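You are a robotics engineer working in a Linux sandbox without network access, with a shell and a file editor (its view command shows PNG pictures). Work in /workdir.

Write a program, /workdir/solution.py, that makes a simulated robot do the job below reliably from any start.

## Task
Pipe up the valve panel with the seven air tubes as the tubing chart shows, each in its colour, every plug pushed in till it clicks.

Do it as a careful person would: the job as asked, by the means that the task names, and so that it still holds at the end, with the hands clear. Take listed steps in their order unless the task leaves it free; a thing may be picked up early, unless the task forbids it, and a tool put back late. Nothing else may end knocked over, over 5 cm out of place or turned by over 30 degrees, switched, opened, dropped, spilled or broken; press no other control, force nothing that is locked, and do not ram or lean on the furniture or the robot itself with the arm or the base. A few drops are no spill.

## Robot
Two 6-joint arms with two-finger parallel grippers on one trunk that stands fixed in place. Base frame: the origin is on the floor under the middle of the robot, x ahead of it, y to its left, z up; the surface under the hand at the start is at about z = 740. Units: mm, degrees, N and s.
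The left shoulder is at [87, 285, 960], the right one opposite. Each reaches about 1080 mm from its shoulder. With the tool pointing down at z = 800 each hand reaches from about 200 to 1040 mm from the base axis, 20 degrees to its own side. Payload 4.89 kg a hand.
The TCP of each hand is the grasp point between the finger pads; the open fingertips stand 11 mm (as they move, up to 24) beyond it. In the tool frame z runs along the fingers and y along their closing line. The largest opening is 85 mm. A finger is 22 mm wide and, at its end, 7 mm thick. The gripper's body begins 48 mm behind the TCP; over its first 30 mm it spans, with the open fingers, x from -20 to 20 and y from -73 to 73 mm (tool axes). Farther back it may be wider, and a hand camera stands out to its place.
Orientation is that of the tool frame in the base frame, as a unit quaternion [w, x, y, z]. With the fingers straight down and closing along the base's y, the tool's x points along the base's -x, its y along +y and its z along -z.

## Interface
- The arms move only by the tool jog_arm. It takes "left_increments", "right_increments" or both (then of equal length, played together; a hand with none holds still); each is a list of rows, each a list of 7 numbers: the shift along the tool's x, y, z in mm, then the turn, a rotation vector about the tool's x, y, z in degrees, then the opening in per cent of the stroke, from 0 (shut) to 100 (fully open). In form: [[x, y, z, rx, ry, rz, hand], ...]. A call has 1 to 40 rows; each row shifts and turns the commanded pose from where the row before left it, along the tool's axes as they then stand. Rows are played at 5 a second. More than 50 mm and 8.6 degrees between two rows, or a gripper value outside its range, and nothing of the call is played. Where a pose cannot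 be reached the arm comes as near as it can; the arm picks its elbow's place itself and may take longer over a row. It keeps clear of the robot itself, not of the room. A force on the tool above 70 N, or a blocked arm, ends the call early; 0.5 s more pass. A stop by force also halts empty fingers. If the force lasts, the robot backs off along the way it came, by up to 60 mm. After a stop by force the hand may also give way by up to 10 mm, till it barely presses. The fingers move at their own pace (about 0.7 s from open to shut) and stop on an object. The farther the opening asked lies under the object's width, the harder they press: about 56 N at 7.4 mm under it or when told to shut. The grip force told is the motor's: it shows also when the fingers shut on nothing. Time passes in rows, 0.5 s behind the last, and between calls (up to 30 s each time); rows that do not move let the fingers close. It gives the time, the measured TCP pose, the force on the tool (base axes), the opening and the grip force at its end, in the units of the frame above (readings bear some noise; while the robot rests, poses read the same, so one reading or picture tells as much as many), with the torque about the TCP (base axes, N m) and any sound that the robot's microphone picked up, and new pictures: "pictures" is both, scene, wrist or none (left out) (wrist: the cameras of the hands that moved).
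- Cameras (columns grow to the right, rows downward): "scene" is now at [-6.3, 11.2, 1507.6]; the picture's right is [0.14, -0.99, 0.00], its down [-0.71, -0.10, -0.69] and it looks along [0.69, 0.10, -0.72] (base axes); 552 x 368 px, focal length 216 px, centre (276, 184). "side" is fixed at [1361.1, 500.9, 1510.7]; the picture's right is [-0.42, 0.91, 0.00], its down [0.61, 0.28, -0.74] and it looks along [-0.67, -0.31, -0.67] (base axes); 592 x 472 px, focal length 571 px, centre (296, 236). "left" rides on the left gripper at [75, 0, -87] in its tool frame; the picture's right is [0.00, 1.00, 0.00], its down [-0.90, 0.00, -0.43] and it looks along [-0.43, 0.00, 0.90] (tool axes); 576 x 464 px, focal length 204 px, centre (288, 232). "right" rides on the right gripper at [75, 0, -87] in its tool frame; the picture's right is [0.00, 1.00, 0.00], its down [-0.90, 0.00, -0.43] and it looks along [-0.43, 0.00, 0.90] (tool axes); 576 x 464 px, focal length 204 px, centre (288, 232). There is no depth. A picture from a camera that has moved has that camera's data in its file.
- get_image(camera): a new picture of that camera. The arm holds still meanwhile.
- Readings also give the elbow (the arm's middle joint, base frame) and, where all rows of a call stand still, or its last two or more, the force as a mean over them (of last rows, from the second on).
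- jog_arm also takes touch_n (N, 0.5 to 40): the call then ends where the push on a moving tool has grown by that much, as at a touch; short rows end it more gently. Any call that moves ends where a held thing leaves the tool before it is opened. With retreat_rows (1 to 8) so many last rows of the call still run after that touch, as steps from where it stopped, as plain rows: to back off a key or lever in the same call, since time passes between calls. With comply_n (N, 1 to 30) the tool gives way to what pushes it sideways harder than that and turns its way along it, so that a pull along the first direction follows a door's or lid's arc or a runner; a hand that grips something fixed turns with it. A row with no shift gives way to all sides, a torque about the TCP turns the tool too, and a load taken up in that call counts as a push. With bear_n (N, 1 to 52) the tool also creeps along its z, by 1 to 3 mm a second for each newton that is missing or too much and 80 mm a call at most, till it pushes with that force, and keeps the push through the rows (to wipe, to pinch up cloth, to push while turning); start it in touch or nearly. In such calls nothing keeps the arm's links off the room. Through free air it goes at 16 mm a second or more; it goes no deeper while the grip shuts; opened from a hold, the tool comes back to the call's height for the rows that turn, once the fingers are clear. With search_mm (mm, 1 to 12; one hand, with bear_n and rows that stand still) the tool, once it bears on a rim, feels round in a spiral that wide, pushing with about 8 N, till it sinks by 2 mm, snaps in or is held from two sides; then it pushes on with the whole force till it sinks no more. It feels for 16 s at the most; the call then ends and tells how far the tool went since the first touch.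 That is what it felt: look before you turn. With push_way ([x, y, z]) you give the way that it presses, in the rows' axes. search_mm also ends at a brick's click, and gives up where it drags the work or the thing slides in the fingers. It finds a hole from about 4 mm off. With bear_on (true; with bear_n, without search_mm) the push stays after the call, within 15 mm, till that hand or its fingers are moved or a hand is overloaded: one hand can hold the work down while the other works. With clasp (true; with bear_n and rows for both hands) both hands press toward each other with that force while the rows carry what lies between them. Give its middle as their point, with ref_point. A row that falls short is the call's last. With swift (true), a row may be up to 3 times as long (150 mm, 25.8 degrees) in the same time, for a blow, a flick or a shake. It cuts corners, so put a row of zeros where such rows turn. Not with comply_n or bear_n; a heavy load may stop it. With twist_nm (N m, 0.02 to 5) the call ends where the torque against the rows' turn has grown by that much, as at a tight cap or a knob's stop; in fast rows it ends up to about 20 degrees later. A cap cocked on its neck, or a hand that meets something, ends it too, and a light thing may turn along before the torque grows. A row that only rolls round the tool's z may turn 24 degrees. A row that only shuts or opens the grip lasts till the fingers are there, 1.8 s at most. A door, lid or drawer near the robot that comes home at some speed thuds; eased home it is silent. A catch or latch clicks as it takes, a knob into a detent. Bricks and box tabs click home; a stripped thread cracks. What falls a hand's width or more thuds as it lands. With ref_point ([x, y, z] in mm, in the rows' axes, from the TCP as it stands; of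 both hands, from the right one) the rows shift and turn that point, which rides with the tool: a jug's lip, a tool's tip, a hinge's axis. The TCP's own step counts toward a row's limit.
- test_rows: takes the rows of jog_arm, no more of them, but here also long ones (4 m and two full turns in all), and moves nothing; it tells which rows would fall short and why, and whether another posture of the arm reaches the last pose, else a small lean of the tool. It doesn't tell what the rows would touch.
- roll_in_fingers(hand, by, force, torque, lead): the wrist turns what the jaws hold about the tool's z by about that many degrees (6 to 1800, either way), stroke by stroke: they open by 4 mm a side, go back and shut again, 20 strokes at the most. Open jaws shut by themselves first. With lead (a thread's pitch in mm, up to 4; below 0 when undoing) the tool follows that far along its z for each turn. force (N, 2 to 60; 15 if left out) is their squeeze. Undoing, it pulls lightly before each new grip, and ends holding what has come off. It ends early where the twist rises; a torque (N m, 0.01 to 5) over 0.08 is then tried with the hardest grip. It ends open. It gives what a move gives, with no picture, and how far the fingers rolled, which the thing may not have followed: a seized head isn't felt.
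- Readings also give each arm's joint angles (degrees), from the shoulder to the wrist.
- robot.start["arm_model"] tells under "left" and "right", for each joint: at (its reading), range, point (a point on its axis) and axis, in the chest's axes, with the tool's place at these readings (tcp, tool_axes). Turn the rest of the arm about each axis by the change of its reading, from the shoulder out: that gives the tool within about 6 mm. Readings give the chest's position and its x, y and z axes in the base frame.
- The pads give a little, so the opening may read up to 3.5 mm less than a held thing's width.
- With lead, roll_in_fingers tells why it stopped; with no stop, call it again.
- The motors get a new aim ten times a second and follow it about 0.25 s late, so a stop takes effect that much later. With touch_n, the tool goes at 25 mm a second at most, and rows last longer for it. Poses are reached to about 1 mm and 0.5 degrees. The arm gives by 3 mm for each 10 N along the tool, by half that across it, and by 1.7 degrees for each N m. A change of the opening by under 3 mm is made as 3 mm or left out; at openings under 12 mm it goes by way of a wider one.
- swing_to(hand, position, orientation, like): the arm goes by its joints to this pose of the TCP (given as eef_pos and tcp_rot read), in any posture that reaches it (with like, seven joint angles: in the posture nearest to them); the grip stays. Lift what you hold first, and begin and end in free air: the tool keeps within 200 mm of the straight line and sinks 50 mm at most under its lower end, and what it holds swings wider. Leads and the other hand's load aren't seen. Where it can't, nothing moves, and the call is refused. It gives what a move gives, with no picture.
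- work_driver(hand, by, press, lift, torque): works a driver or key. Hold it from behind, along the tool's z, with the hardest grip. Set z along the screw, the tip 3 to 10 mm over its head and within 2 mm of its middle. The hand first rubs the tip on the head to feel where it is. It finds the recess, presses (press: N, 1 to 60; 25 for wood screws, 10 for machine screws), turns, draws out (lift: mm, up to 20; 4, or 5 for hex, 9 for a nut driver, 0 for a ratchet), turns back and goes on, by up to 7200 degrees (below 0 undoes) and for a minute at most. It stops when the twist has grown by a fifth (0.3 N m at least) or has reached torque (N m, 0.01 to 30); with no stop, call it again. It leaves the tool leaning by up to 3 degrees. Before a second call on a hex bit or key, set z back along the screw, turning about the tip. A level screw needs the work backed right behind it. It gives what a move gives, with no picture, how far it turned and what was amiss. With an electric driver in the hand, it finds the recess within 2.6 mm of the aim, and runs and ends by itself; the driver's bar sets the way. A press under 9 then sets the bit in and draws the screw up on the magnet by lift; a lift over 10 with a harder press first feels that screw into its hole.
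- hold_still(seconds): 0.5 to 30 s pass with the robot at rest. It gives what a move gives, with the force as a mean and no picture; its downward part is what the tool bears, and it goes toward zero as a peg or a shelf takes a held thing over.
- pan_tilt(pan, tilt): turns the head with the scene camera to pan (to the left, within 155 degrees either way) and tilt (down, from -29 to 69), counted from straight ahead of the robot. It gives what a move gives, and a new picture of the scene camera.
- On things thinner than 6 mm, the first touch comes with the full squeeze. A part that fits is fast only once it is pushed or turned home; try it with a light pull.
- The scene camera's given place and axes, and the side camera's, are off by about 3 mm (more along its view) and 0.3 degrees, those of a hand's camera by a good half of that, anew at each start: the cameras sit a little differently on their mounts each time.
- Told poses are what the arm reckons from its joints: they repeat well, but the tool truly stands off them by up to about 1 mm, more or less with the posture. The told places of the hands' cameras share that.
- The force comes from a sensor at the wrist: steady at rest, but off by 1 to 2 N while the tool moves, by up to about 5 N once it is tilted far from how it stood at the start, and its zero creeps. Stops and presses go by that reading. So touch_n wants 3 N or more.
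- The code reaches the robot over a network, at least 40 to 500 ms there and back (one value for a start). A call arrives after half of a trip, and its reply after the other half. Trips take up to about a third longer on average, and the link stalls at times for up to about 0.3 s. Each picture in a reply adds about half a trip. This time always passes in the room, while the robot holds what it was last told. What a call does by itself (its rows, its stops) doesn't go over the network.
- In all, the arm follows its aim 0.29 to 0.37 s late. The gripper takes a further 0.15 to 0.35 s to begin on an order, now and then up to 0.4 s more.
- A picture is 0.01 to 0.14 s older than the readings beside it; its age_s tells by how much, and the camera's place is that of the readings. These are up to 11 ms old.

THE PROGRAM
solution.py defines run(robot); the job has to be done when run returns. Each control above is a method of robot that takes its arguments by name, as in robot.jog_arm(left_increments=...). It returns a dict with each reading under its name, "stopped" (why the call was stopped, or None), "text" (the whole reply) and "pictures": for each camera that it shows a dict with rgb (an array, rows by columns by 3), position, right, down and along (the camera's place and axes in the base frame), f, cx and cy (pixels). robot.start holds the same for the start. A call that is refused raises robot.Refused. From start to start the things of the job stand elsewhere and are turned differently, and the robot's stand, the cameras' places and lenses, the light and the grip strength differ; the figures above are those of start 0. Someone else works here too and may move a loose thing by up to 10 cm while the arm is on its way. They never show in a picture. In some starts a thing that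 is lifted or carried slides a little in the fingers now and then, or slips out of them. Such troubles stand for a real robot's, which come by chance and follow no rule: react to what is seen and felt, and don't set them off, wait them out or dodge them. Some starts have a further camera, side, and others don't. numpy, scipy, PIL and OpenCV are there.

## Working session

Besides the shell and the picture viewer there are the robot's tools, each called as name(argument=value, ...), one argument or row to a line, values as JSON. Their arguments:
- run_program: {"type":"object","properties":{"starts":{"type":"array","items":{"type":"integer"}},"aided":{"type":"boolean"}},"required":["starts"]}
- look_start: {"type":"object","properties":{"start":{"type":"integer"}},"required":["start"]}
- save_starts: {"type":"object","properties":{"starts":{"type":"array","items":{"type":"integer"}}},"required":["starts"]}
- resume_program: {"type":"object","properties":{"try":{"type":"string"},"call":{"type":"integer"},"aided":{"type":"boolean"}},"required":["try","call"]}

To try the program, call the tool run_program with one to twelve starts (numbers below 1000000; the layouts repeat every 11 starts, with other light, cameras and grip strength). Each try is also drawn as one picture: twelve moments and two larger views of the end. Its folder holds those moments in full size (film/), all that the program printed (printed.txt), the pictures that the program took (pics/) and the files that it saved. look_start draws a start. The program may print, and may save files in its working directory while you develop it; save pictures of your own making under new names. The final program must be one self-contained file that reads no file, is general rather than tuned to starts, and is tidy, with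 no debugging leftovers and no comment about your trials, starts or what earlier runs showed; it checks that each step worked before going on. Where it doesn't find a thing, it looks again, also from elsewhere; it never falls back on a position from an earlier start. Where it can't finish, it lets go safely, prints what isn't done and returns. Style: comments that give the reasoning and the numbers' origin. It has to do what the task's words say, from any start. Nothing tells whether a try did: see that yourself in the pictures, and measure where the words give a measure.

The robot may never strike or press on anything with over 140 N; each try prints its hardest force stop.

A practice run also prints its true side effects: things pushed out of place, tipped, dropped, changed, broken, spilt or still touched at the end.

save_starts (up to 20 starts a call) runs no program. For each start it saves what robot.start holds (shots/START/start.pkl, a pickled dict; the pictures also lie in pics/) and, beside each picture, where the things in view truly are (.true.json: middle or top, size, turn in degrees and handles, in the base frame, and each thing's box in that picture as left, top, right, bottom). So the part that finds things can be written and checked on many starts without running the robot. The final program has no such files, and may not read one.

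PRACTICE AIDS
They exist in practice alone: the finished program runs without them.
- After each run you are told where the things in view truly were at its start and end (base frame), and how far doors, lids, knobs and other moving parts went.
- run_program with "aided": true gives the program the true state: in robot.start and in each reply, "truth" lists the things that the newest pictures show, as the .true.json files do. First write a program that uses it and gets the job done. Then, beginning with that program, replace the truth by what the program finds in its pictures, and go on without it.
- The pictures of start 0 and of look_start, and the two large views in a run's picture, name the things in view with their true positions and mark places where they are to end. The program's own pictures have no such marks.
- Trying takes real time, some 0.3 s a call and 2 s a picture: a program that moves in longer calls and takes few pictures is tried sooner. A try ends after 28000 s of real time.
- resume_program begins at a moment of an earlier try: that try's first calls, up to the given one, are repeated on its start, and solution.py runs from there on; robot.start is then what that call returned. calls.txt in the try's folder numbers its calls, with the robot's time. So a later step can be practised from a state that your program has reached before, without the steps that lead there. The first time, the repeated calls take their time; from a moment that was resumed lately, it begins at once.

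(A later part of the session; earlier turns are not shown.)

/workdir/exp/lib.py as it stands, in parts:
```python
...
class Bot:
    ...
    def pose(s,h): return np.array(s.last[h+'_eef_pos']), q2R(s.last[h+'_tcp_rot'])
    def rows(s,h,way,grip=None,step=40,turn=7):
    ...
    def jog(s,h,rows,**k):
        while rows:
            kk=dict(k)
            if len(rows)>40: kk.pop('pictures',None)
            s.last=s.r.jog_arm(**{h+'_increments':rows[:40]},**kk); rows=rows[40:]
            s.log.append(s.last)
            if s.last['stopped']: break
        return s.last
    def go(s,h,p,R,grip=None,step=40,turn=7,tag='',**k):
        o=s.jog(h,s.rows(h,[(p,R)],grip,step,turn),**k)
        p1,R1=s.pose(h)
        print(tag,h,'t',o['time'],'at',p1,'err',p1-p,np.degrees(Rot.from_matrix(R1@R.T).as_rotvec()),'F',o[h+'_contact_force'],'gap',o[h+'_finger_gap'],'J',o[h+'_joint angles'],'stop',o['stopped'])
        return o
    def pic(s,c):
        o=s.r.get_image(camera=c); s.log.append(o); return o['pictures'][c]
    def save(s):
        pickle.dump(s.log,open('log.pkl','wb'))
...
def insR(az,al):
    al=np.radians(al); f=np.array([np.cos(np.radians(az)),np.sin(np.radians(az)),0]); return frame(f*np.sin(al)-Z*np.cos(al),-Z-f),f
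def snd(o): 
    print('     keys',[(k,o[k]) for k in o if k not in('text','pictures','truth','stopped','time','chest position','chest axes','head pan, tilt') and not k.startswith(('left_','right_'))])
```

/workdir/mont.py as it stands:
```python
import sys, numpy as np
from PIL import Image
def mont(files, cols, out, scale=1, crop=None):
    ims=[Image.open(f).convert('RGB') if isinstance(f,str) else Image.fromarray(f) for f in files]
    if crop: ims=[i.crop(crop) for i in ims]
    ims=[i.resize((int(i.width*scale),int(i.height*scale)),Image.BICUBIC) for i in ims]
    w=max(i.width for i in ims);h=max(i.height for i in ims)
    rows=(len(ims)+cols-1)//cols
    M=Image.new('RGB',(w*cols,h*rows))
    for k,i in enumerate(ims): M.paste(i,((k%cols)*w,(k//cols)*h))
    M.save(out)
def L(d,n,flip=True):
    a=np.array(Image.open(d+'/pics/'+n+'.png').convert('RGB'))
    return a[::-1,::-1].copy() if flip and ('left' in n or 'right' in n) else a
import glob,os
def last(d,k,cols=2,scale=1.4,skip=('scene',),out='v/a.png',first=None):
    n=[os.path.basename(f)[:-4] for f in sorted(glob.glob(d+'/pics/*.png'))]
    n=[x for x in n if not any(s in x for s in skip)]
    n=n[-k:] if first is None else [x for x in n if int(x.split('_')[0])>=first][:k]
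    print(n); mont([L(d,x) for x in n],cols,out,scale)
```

View /workdir/v/a.png

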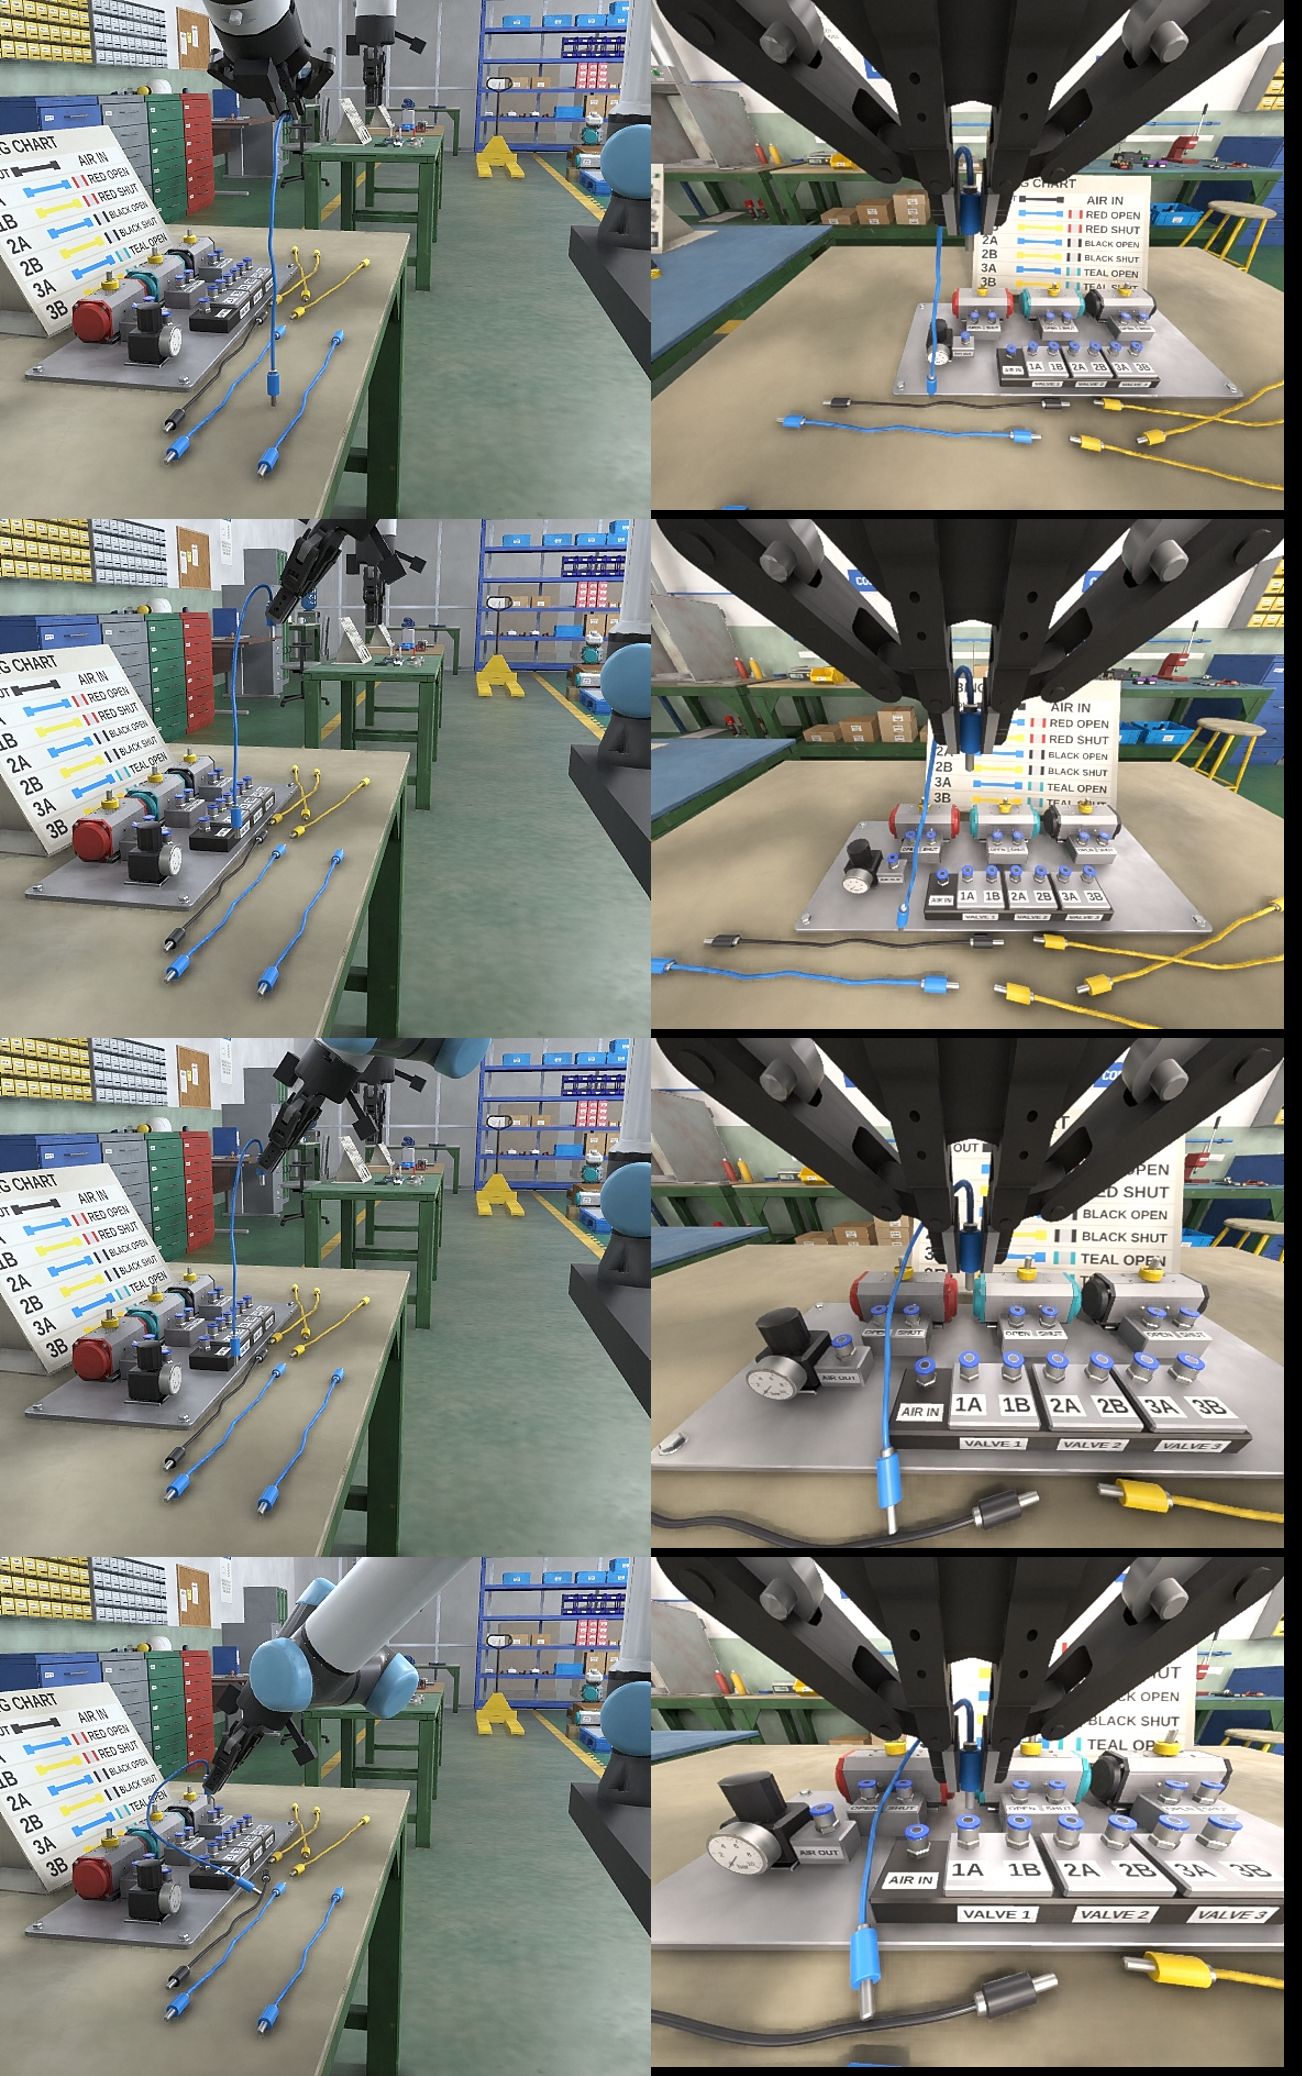

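View /workdir/v/b.png

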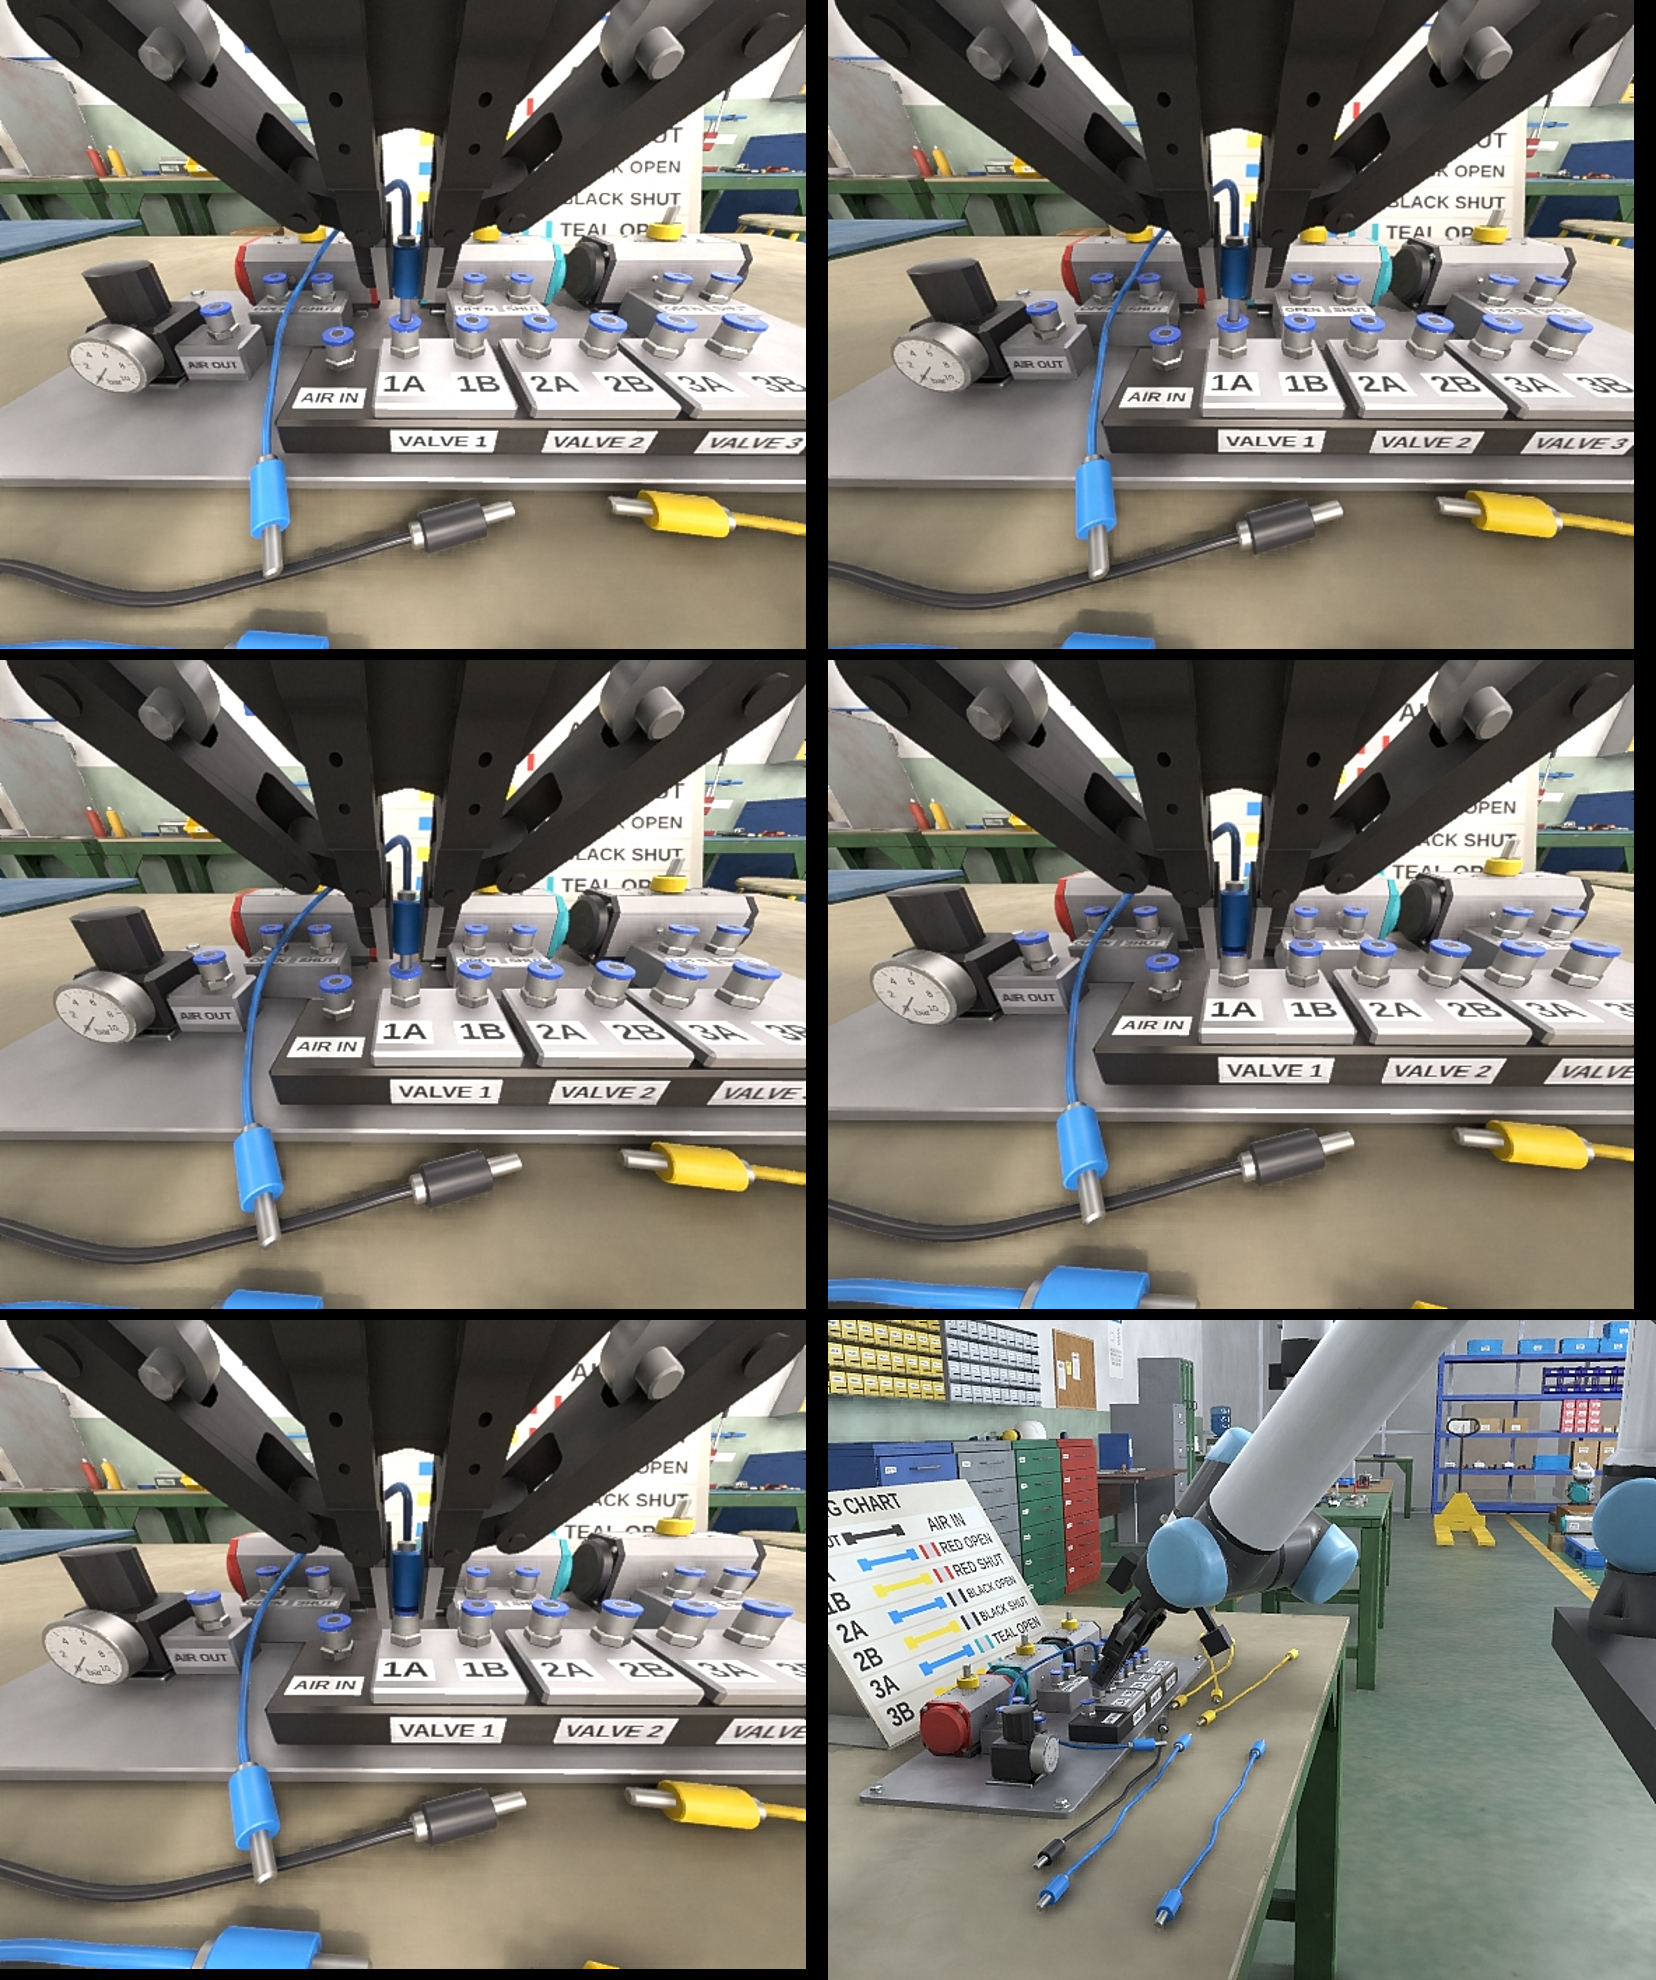

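```bash
cd /workdir; sed -n 46,60p runs/005_start1/calls.txt; cat > exp/e5.py <<'E'
def run(robot):
    b=Bot(robot); h='left'; b.grip[h]=0
    R,f=insR(0,35)
    port=np.array([738.5,-3.5,797])
    T=port+40.1*Z-15.6*f
    def push(off,n,search):
        b.go(h,T+Z*4+off,R,step=4,pictures='wrist')
        b.go(h,T-Z*6+off,R,step=1,touch_n=4,tag='touch')
        k=dict(search_mm=search) if search else {}
        t0=time.time()
        o=b.jog(h,[[0,0,0,0,0,0,0]]*(3 if search else 10),bear_n=n,push_way=[float(v) for v in R.T@-Z],pictures='wrist',**k)
        print('PUSH',off,o['time'],b.pose(h)[0]-T,o[h+'_contact_force'],o[h+'_ft_torque'],o['stopped'],o.get('heard')); snd(o)
        print([t for t in o.get('truth',[]) if t['name']=='blue tube plug'][-1:])
        return o
    def pull():
        p=b.pose(h)[0]
        for i in range(1,12):
            o=b.go(h,p+Z*2*i,R,step=2,tag='pull')
            if o.get('heard'): print('HEARD',o['heard'])
        b.pic(h)
    o=push(np.zeros(3),40,5); print(o['text'])
    pull()
    b.save()
E
cat exp/lib.py exp/e5.py > solution.py
```

```text
46 76.6 s jog_arm
47 76.9 s get_image
48 83.0 s jog_arm
49 83.4 s get_image
50 85.8 s jog_arm
51 86.1 s get_image
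52 89.0 s jog_arm
53 89.3 s get_image
54 91.5 s jog_arm
55 91.9 s get_image
56 93.5 s jog_arm
57 94.8 s jog_arm
58 96.0 s jog_arm
59 97.3 s jog_arm
60 98.8 s jog_arm
```

resume_program(
  try="005_start1",
  call=55,
  aided=true,
)

```text
start 1: the program ran to its end; ended at 120 s after 15 calls; force stops 0; side effects: air line blue d b is still touched; picture: runs/006_start1/film.png
truly, at the start (base frame, mm): black air tube middle [673.0, 137.0, 743.0]; black tube plug middle [673.0, 304.0, 746.0], turned -93.0 degrees; black tube plug middle [673.0, -30.0, 746.0], turned -24.0 degrees; blue air tube middle [640.0, 191.0, 743.0]; blue tube plug middle [648.0, 358.0, 746.0], turned -156.0 degrees; blue tube plug middle [632.0, 24.0, 746.0], turned -16.0 degrees; yellow air tube middle [674.0, -300.0, 743.0]; yellow tube plug middle [631.0, -139.0, 746.0], turned 5.0 degrees; yellow tube plug middle [723.0, -460.0, 746.0], turned -155.0 degrees; blue air tube middle [587.0, 164.0, 743.0]; blue tube plug middle [590.0, 331.0, 746.0], turned -154.0 degrees; blue tube plug middle [584.0, -3.0, 746.0], turned -15.0 degrees; yellow air tube middle [595.0, -214.0, 743.0]; yellow tube plug middle [626.0, -50.0, 746.0], turned -24.0 degrees; yellow tube plug middle [564.0, -378.0, 746.0], turned -179.0 degrees; blue air tube middle [553.0, 196.0, 743.0]
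truly, at the end (base frame, mm): black air tube middle [658.0, 137.0, 743.0]; black tube plug middle [674.0, 303.0, 747.0], turned -5.0 degrees; black tube plug middle [670.0, -28.0, 747.0], turned -166.0 degrees; blue air tube middle [640.0, 191.0, 743.0]; blue tube plug middle [648.0, 358.0, 746.0], turned -156.0 degrees; blue tube plug middle [632.0, 24.0, 746.0], turned -16.0 degrees; yellow air tube middle [674.0, -300.0, 743.0]; yellow tube plug middle [631.0, -139.0, 746.0], turned 5.0 degrees; yellow tube plug middle [723.0, -460.0, 746.0], turned -155.0 degrees; blue air tube middle [764.0, 49.0, 801.0]; blue tube plug middle [664.0, 49.0, 748.0], turned -64.0 degrees; blue tube plug middle [740.0, -5.0, 816.0], turned 180.0 degrees; yellow air tube middle [595.0, -214.0, 743.0]; yellow tube plug middle [626.0, -50.0, 746.0], turned -24.0 degrees; yellow tube plug middle [564.0, -378.0, 746.0], turned -179.0 degrees; blue air tube middle [553.0, 196.0, 743.0]
_contact_force: [-0.4, 0.5, 0.5]
right_mean force: [0.1, 0.1, 0.49]
right_ft_torque: [-0.07, -0.05, 0.0]
right_finger_gap: 85.3
right_gripper_force: 0.0
right_joint angles: [-19.0, 0.3, 0.0, 103.4, 103.7, 89.9, -18.9]
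right_elbow: [64.9, -413.9, 1385.0]
left joints allow a turn about the tool's z of: [190.0, -150.0]
the left tool went since the first touch: [-3.3, -0.6, -17.9]
chest position: [-0.2, -0.0, 959.9]
chest axes: [[1.0, 0.0, 0.0002], [0.0, 1.0, 0.0], [-0.0002, 0.0, 1.0]]
head pan, tilt: [0.1, 48.4]
heard: snap
stopped in row 3 (left hand): it sank and bears again, or is held from two sides; the commanded pose is now the measured one
pull left t 102.9 at [721.4  -4.2 821.4] err [2.5 0.4 0.8] [-0.03 -0.38  0.11] F [8.5, -0.7, 1.2] gap 12.7 J [27.7, 46.3, 0.0, 90.9, 169.4, 105.6, 23.3] stop None
pull left t 104.2 at [721.3  -4.2 821.4] err [ 2.4  0.4 -1.2] [-0.03 -0.53  0.11] F [13.1, 0.5, -0.3] gap 12.7 J [27.7, 46.3, 0.0, 90.9, 169.5, 105.7, 23.3] stop None
pull left t 105.8 at [721.   -4.2 821.6] err [ 2.1  0.4 -3. ] [-0.03  0.2   0.11] F [18.8, -1.1, -5.7] gap 12.7 J [27.6, 46.1, 0.0, 90.8, 168.6, 105.4, 23.4] stop None
pull left t 107.3 at [720.4  -4.  822.1] err [ 1.5  0.6 -4.5] [-0.15  0.56 -0.29] F [27.0, -3.0, -14.8] gap 12.7 J [27.5, 45.9, 0.0, 90.9, 168.3, 104.9, 23.0] stop None
pull left t 109.0 at [720.   -4.1 822.6] err [ 1.1  0.5 -6. ] [ 0.18  1.03 -0.18] F [31.3, -2.9, -26.5] gap 12.7 J [27.6, 45.7, 0.0, 90.7, 167.3, 105.1, 23.2] stop None
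pull left t 110.9 at [716.7  -4.2 825.9] err [-2.2  0.4 -4.7] [0.44 0.81 0.14] F [26.7, -1.3, -32.0] gap 12.7 J [27.8, 45.3, 0.0, 91.1, 167.2, 105.6, 23.5] stop None
pull left t 112.6 at [716.4  -4.1 827.4] err [-2.5  0.5 -5.2] [0.18 0.81 0.18] F [20.2, -1.0, -41.7] gap 12.7 J [27.8, 45.1, 0.0, 91.2, 167.3, 105.6, 23.6] stop None
pull left t 114.4 at [714.2  -6.9 857.7] err [-4.7 -2.3 23.1] [-0.69 -2.2  -0.1 ] F [1.3, -0.2, -1.9] gap 12.7 J [28.2, 42.7, 0.0, 92.3, 169.1, 106.0, 23.4] stop None
HEARD pop
pull left t 117.5 at [718.1  -6.  840.8] err [-0.8 -1.4  4.2] [ 0.07 -0.64 -0.22] F [-1.6, -1.1, 6.1] gap 12.7 J [27.9, 44.4, 0.0, 91.1, 167.8, 105.8, 23.1] stop None
pull left t 118.8 at [718.6  -5.7 840.9] err [-0.3 -1.1  2.3] [-0.29 -0.06  0.15] F [-2.2, -2.8, 10.6] gap 12.7 J [27.7, 44.3, 0.0, 91.0, 167.2, 105.3, 23.6] stop None
pull left t 119.8 at [718.6  -5.5 840.9] err [-0.3 -0.9  0.3] [-0.44 -0.17 -0.14] F [-1.7, -5.0, 10.8] gap 12.7 J [27.6, 44.3, 0.0, 91.1, 167.5, 105.1, 23.3] stop None
```

```bash
cd /workdir; cut -c1-200 runs/006_start1/printed.txt | head -12
```

```text
 left t 93.3 at [722.9  -3.9 841.2] err [ 0.  -0.4  0.1] [-0.07  0.09 -0.14] F [1.5, -0.2, -1.3] gap 12.7 J [27.4, 44.5, 0.0, 90.4, 166.7, 105.2, 23.0] stop None
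touch left t 95.8 at [722.4  -3.5 836.5] err [-0.5  0.   5.4] [0.18 0.09 0.18] F [0.8, -0.3, -1.5] gap 12.7 J [27.6, 44.9, 0.0, 90.3, 166.8, 105.6, 23.2] stop stopped in row 9 (left hand): the force o
PUSH [0. 0. 0.] 101.5 [ -4.   -1.1 -18.5] [-2.1, 0.5, 3.1] [-0.05, -0.08, -0.05] stopped in row 3 (left hand): it sank and bears again, or is held from two sides; the commanded pose is now the measure
     keys [("left joints allow a turn about the tool's z of", [190.0, -150.0]), ('the left tool went since the first touch', [-3.3, -0.6, -17.9]), ('heard', 'snap'), ('stopped in row 3 (left hand)', '
[{'name': 'blue tube plug', 'centre': [738.0, -3.0, 802.0], 'size': [13.0, 13.0, 38.0], 'yaw': -179.0, 'tilt': 0, 'foot_top_z': [783.0, 821.0]}]
time: 101.5
left_eef_pos: [718.9, -4.6, 818.6]
left_tcp_rot: [0.384, -0.008, 0.924, 0.002]
left_contact_force: [-2.1, 0.5, 3.1]
left_mean force: [-1.79, 0.44, 15.81]
left_ft_torque: [-0.05, -0.08, -0.05]
left_finger_gap: 12.7
```

```bash
cd /workdir; cat > exp/e6.py <<'E'
def run(robot):
    b=Bot(robot); h='left'; b.grip[h]=0
    R,f=insR(0,35)
    port=np.array([738.5,-3.5,797])
    T=port+40.1*Z-15.6*f
    def q(p,**k):
        return b.jog(h,b.rows(h,[(p,R)],None,k.pop('step',4)),**k)
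    for off in [(0,y) for y in(-3,-2,-1,0,1,2,3)]+[(x,0) for x in(-3,-2,-1,1,2,3)]:
        off=np.array([*off,0.])
        q(T+Z*3+off); o=q(T+Z*3+off)
        p0=b.pose(h)[0]-T; F0=np.array(o[h+'_contact_force'])
        o=q(T-Z*3.5+off,step=1)
        o=b.jog(h,[[0]*7]*2)
        print(off,'from',p0,'to',b.pose(h)[0]-T,np.array(o[h+'_contact_force'])-F0,o.get('heard'))
        q(b.pose(h)[0]+Z*7)
    b.pic(h)
    b.save()
E
cat exp/lib.py exp/e6.py > solution.py
```

```text
(no output)
```

resume_program(
  try="005_start1",
  call=55,
  aided=true,
)

```text
start 1: the program ran to its end; ended at 185 s after 66 calls; force stops 0; side effects: air line blue d b is still touched; picture: runs/007_start1/film.png
truly, at the start (base frame, mm): black air tube middle [673.0, 137.0, 743.0]; black tube plug middle [673.0, 304.0, 746.0], turned -93.0 degrees; black tube plug middle [673.0, -30.0, 746.0], turned -24.0 degrees; blue air tube middle [640.0, 191.0, 743.0]; blue tube plug middle [648.0, 358.0, 746.0], turned -156.0 degrees; blue tube plug middle [632.0, 24.0, 746.0], turned -16.0 degrees; yellow air tube middle [674.0, -300.0, 743.0]; yellow tube plug middle [631.0, -139.0, 746.0], turned 5.0 degrees; yellow tube plug middle [723.0, -460.0, 746.0], turned -155.0 degrees; blue air tube middle [587.0, 164.0, 743.0]; blue tube plug middle [590.0, 331.0, 746.0], turned -154.0 degrees; blue tube plug middle [584.0, -3.0, 746.0], turned -15.0 degrees; yellow air tube middle [595.0, -214.0, 743.0]; yellow tube plug middle [626.0, -50.0, 746.0], turned -24.0 degrees; yellow tube plug middle [564.0, -378.0, 746.0], turned -179.0 degrees; blue air tube middle [553.0, 196.0, 743.0]
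truly, at the end (base frame, mm): black air tube middle [658.0, 137.0, 743.0]; black tube plug middle [674.0, 303.0, 747.0], turned -5.0 degrees; black tube plug middle [670.0, -28.0, 747.0], turned -166.0 degrees; blue air tube middle [640.0, 191.0, 743.0]; blue tube plug middle [648.0, 358.0, 746.0], turned -156.0 degrees; blue tube plug middle [632.0, 24.0, 746.0], turned -16.0 degrees; yellow air tube middle [674.0, -300.0, 743.0]; yellow tube plug middle [631.0, -139.0, 746.0], turned 5.0 degrees; yellow tube plug middle [723.0, -460.0, 746.0], turned -155.0 degrees; blue air tube middle [764.0, 53.0, 802.0]; blue tube plug middle [665.0, 47.0, 748.0], turned -59.0 degrees; blue tube plug middle [742.0, -2.0, 820.0], turned -180.0 degrees; yellow air tube middle [595.0, -214.0, 743.0]; yellow tube plug middle [626.0, -50.0, 746.0], turned -24.0 degrees; yellow tube plug middle [564.0, -378.0, 746.0], turned -179.0 degrees; blue air tube middle [553.0, 196.0, 743.0]
[ 0. -3.  0.] from [-0.1 -3.3  2.7] to [-0.2 -3.1 -0.2] [-0.7  0.4  5.8] None
[ 0. -2.  0.] from [ 0.  -1.2  2.9] to [-1.1 -1.8 -0.7] [-1.2  1.5  4. ] None
[ 0. -1.  0.] from [-0.4 -0.7  3.5] to [-1.  -0.9 -1.1] [-2.2  0.7  5.7] None
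[0. 0. 0.] from [-0.2 -0.1  2.6] to [-1.3 -0.4 -1.4] [-1.8  0.8  5.5] None
[0. 1. 0.] from [0.1 1.4 3.3] to [-0.7  0.2 -0.2] [-0.9  1.   8.2] None
[0. 2. 0.] from [0.  1.4 3.2] to [-0.2  2.8 -0.4] [-0.7  0.6  6.3] None
[0. 3. 0.] from [-0.2  2.8  2.5] to [ 0.1  2.5 -0.3] [-0.5  0.3  5.7] None
[-3.  0.  0.] from [-3.1  0.   3.3] to [-2.2 -0.7 -1.8] [ 1.7 -0.8  4.2] None
[-2.  0.  0.] from [-2.4 -0.6  2.5] to [-1.8 -0.2 -1.9] [-0.5 -0.6  2.5] None
[-1.  0.  0.] from [-1.1 -0.5  2.9] to [-1.4 -0.6 -1.5] [-2.6 -2.3  5.1] None
[1. 0. 0.] from [1.  0.  2.8] to [ 1.2 -0.3 -0.2] [-0.4  0.6  6.3] None
[2. 0. 0.] from [2.2 0.7 3.2] to [ 2.1 -0.4 -0.1] [-0.3  1.1  7.8] None
[3. 0. 0.] from [2.3 0.5 3.1] to [ 2.6  0.2 -0.1] [-0.7  1.2  6.2] None
```

```bash
cd /workdir; cat > exp/e7.py <<'E'
def run(robot):
    b=Bot(robot); h='left'; b.grip[h]=0
    R,f=insR(0,35)
    port=np.array([736.5,-4,797])
    T=port+40.1*Z-15.6*f
    o=b.go(h,T+Z*3,R); F0=np.array(o[h+'_contact_force'])
    def rel(d,n=1,**k):
        o=b.jog(h,[[*map(float,R.T@np.array(d,float)/n),0,0,0,0]]*n,**k)
        p,R1=b.pose(h)
        print(d,'t',o['time'],p-T,np.array(o[h+'_contact_force'])-F0,o[h+'_ft_torque'],np.degrees(Rot.from_matrix(R1@R.T).as_rotvec()),o.get('heard'),o['stopped'])
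        return o
    rel([0,0,-4],2)
    for i in range(14):
        o=rel([0,0,-2.5])
        if o.get('heard'): break
    b.pic(h)
    rel([0,0,-2.5])
    rel([0,0,-2.5])
    b.pic(h)
    b.save()
E
cat exp/lib.py exp/e7.py > solution.py
```

```text
(no output)
```

resume_program(
  try="005_start1",
  call=55,
  aided=true,
)

```text
start 1: the program ran to its end; ended at 110 s after 18 calls; force stops 0; side effects: air line blue d b is still touched; picture: runs/008_start1/film.png
truly, at the start (base frame, mm): black air tube middle [673.0, 137.0, 743.0]; black tube plug middle [673.0, 304.0, 746.0], turned -93.0 degrees; black tube plug middle [673.0, -30.0, 746.0], turned -24.0 degrees; blue air tube middle [640.0, 191.0, 743.0]; blue tube plug middle [648.0, 358.0, 746.0], turned -156.0 degrees; blue tube plug middle [632.0, 24.0, 746.0], turned -16.0 degrees; yellow air tube middle [674.0, -300.0, 743.0]; yellow tube plug middle [631.0, -139.0, 746.0], turned 5.0 degrees; yellow tube plug middle [723.0, -460.0, 746.0], turned -155.0 degrees; blue air tube middle [587.0, 164.0, 743.0]; blue tube plug middle [590.0, 331.0, 746.0], turned -154.0 degrees; blue tube plug middle [584.0, -3.0, 746.0], turned -15.0 degrees; yellow air tube middle [595.0, -214.0, 743.0]; yellow tube plug middle [626.0, -50.0, 746.0], turned -24.0 degrees; yellow tube plug middle [564.0, -378.0, 746.0], turned -179.0 degrees; blue air tube middle [553.0, 196.0, 743.0]
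truly, at the end (base frame, mm): black air tube middle [658.0, 137.0, 743.0]; black tube plug middle [674.0, 303.0, 747.0], turned -5.0 degrees; black tube plug middle [670.0, -28.0, 747.0], turned -166.0 degrees; blue air tube middle [640.0, 191.0, 743.0]; blue tube plug middle [648.0, 358.0, 746.0], turned -156.0 degrees; blue tube plug middle [632.0, 24.0, 746.0], turned -16.0 degrees; yellow air tube middle [674.0, -300.0, 743.0]; yellow tube plug middle [631.0, -139.0, 746.0], turned 5.0 degrees; yellow tube plug middle [723.0, -460.0, 746.0], turned -155.0 degrees; blue air tube middle [763.0, 53.0, 796.0]; blue tube plug middle [666.0, 47.0, 748.0], turned -58.0 degrees; blue tube plug middle [738.0, -3.0, 802.0], turned -179.0 degrees; yellow air tube middle [595.0, -214.0, 743.0]; yellow tube plug middle [626.0, -50.0, 746.0], turned -24.0 degrees; yellow tube plug middle [564.0, -378.0, 746.0], turned -179.0 degrees; blue air tube middle [553.0, 196.0, 743.0]
 left t 93.1 at [720.8  -3.9 839.7] err [-0.1  0.1 -0.4] [-0.07  0.09 -0.14] F [1.3, 0.2, -1.1] gap 12.7 J [27.5, 44.4, 0.0, 90.8, 167.0, 105.2, 23.0] stop None
[0, 0, -4] t 94.3 [ 0.   0.2 -1.4] [ 0.1 -0.2 -0.2] [-0.04, 0.03, 0.0] [-0.07  0.09 -0.14] None None
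[0, 0, -2.5] t 95.4 [ 0.  -0.5 -2.6] [ 0.3 -1.3  2.4] [-0.07, -0.06, -0.02] [ 0.37 -0.17  0.36] None None
[0, 0, -2.5] t 96.5 [ 0.1 -0.6 -3. ] [-0.2  0.1  5. ] [-0.02, -0.07, -0.01] [ 0.37 -0.28  0.36] None None
[0, 0, -2.5] t 97.7 [-0.2 -0.8 -3.8] [-0.8  0.6  8.5] [-0.01, -0.07, 0.0] [ 0.37 -0.38  0.36] None None
[0, 0, -2.5] t 98.8 [-0.2 -0.5 -4.7] [-1.5 -1.1 11. ] [-0.04, -0.17, 0.0] [ 0.15 -0.64  0.29] None None
[0, 0, -2.5] t 99.8 [-0.3 -0.7 -4.9] [-2.5  1.  14.2] [0.04, -0.19, 0.03] [ 0.33 -0.75  0.47] None None
[0, 0, -2.5] t 100.9 [-0.2 -0.6 -8.2] [-1.9  1.3 13.9] [0.01, -0.13, -0.02] [ 0.33 -0.75  0.47] None None
[0, 0, -2.5] t 102.0 [-0.3 -0.7 -8.3] [-2.9  1.8 18. ] [0.06, -0.17, 0.01] [ 0.33 -0.89  0.47] None None
[0, 0, -2.5] t 103.1 [-0.5 -0.5 -8.6] [-2.6  0.1 21.2] [-0.02, -0.22, -0.03] [ 0.22 -1.11  0.43] None None
[0, 0, -2.5] t 104.2 [-0.4 -0.6 -9.6] [-3.4  2.3 23.7] [0.03, -0.25, -0.01] [ 0.22 -1.22  0.43] None None
[0, 0, -2.5] t 105.3 [-0.6 -0.5 -9.7] [-4.1  1.1 28.2] [0.01, -0.3, -0.02] [ 0.08 -1.47  0.51] None None
[0, 0, -2.5] t 106.4 [ -0.8  -0.7 -11.4] [-3.5  1.1 29.5] [0.02, -0.27, 0.02] [ 0.19 -1.62  0.54] None None
[0, 0, -2.5] t 107.5 [ -0.7  -0.6 -14.4] [-2.9  1.2 28.4] [-0.02, -0.26, 0.04] [ 0.12 -1.47  0.4 ] snap None
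[0, 0, -2.5] t 109.0 [ -0.7  -0.6 -14.5] [-4.1  3.5 32.9] [0.03, -0.32, 0.01] [ 0.12 -1.83  0.4 ] None None
[0, 0, -2.5] t 110.0 [ -0.5  -0.5 -14.9] [-5.3  4.  37.3] [0.05, -0.52, 0.05] [ 0.01 -2.2   0.36] None None
```

```bash
cd /workdir; ls . exp runs; python3 -c "
import pickle,numpy as np
np.set_printoptions(precision=3,suppress=True,linewidth=150)
for i in (0,5):
    s=pickle.load(open(f'shots/{i}/start.pkl','rb'))
    for h in ('left','right'):
        m=s['arm_model'][h]; print(i,h,m['at']); print(np.c_[m['point'],m['axis']]); print(m['tcp'],s[h+'_eef_pos'])
"
```

```text
.:
dev.py
exp
mont.py
pics
runs
shots
solution.py
start0
t1.py
t2.py
t3.py
v

exp:
e1.py
e2.py
e3.py
e4.py
e5.py
e6.py
e7.py
lib.py

runs:
002_start0
003_start1
004_start1
005_start1
006_start1
007_start1
008_start1
0 left [-11.19, 9.28, 0.0, 96.04, 105.35, 89.94, -11.26]
[[ 60.    420.      0.      0.      0.     -1.   ]
 [ 86.8   284.6     0.     -0.194   0.981   0.   ]
 [ 86.8   284.6     0.      0.      0.      0.   ]
 [128.6   426.4   419.4    -0.194   0.981   0.   ]
 [499.5   499.8   315.9     0.194  -0.981   0.   ]
 [524.1   375.2   315.9     0.981   0.194   0.001]
 [622.3   394.6   215.9    -0.001   0.001   1.   ]]
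[622.4, 394.4, 73.9] [622.5, 394.0, 1033.9]
0 right [5.63, 16.01, 0.0, 89.29, 105.34, 89.9, 5.63]
[[  60.    -420.       0.       0.       0.       1.   ]
 [  46.5   -282.7      0.      -0.098    0.995    0.   ]
 [  46.5   -282.7      0.       0.       0.       0.   ]
 [ 176.    -401.5    408.5     -0.098    0.995    0.   ]
 [ 552.3   -364.5    305.1      0.098   -0.995    0.   ]
 [ 539.8   -238.1    305.1     -0.995   -0.098   -0.001]
 [ 639.4   -228.1    205.1      0.001    0.002   -1.   ]]
[639.5, -227.8, 63.1] [639.5, -228.2, 1023.1]
5 left [19.49, 11.55, 0.0, 91.09, 102.65, 90.05, 19.46]
[[ 60.    420.      0.      0.      0.     -1.   ]
 [ 14.    289.9     0.      0.334   0.943   0.   ]
 [ 14.    289.9     0.      0.      0.      0.   ]
 [137.9   385.    416.4     0.334   0.943   0.   ]
 [498.5   257.4   330.6    -0.334  -0.943   0.   ]
 [456.1   137.7   330.6     0.943  -0.334   0.   ]
 [550.4   104.4   230.6    -0.     -0.001   1.   ]]
[550.5, 104.5, 88.5] [550.4, 104.5, 1048.7]
5 right [-2.13, 8.67, 0.0, 100.32, 108.91, 89.99, -2.14]
[[  60.    -420.       0.       0.       0.       1.   ]
 [  65.1   -282.1      0.       0.037    0.999    0.   ]
 [  65.1   -282.1      0.       0.       0.       0.   ]
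 [ 124.3   -415.4    420.1      0.037    0.999    0.   ]
 [ 494.7   -429.2    292.6     -0.037   -0.999    0.   ]
 [ 499.4   -302.3    292.6     -0.999    0.037    0.001]
 [ 599.2   -306.     192.4     -0.001    0.      -1.   ]]
[599.0, -306.0, 50.4] [599.0, -305.9, 1010.5]
```

```bash
cd /workdir; python3 -c "
from mont import *
mont([L('runs/005_start1','087_side')[180:400,150:420], L('runs/005_start1','068_side')[60:280,120:390], L('runs/005_start1','065_side')[0:220,150:420], L('runs/002_start0','020_side')[100:320,180:450]],2,'v/a.png',3.2)
"
```

```text
(no output)
```

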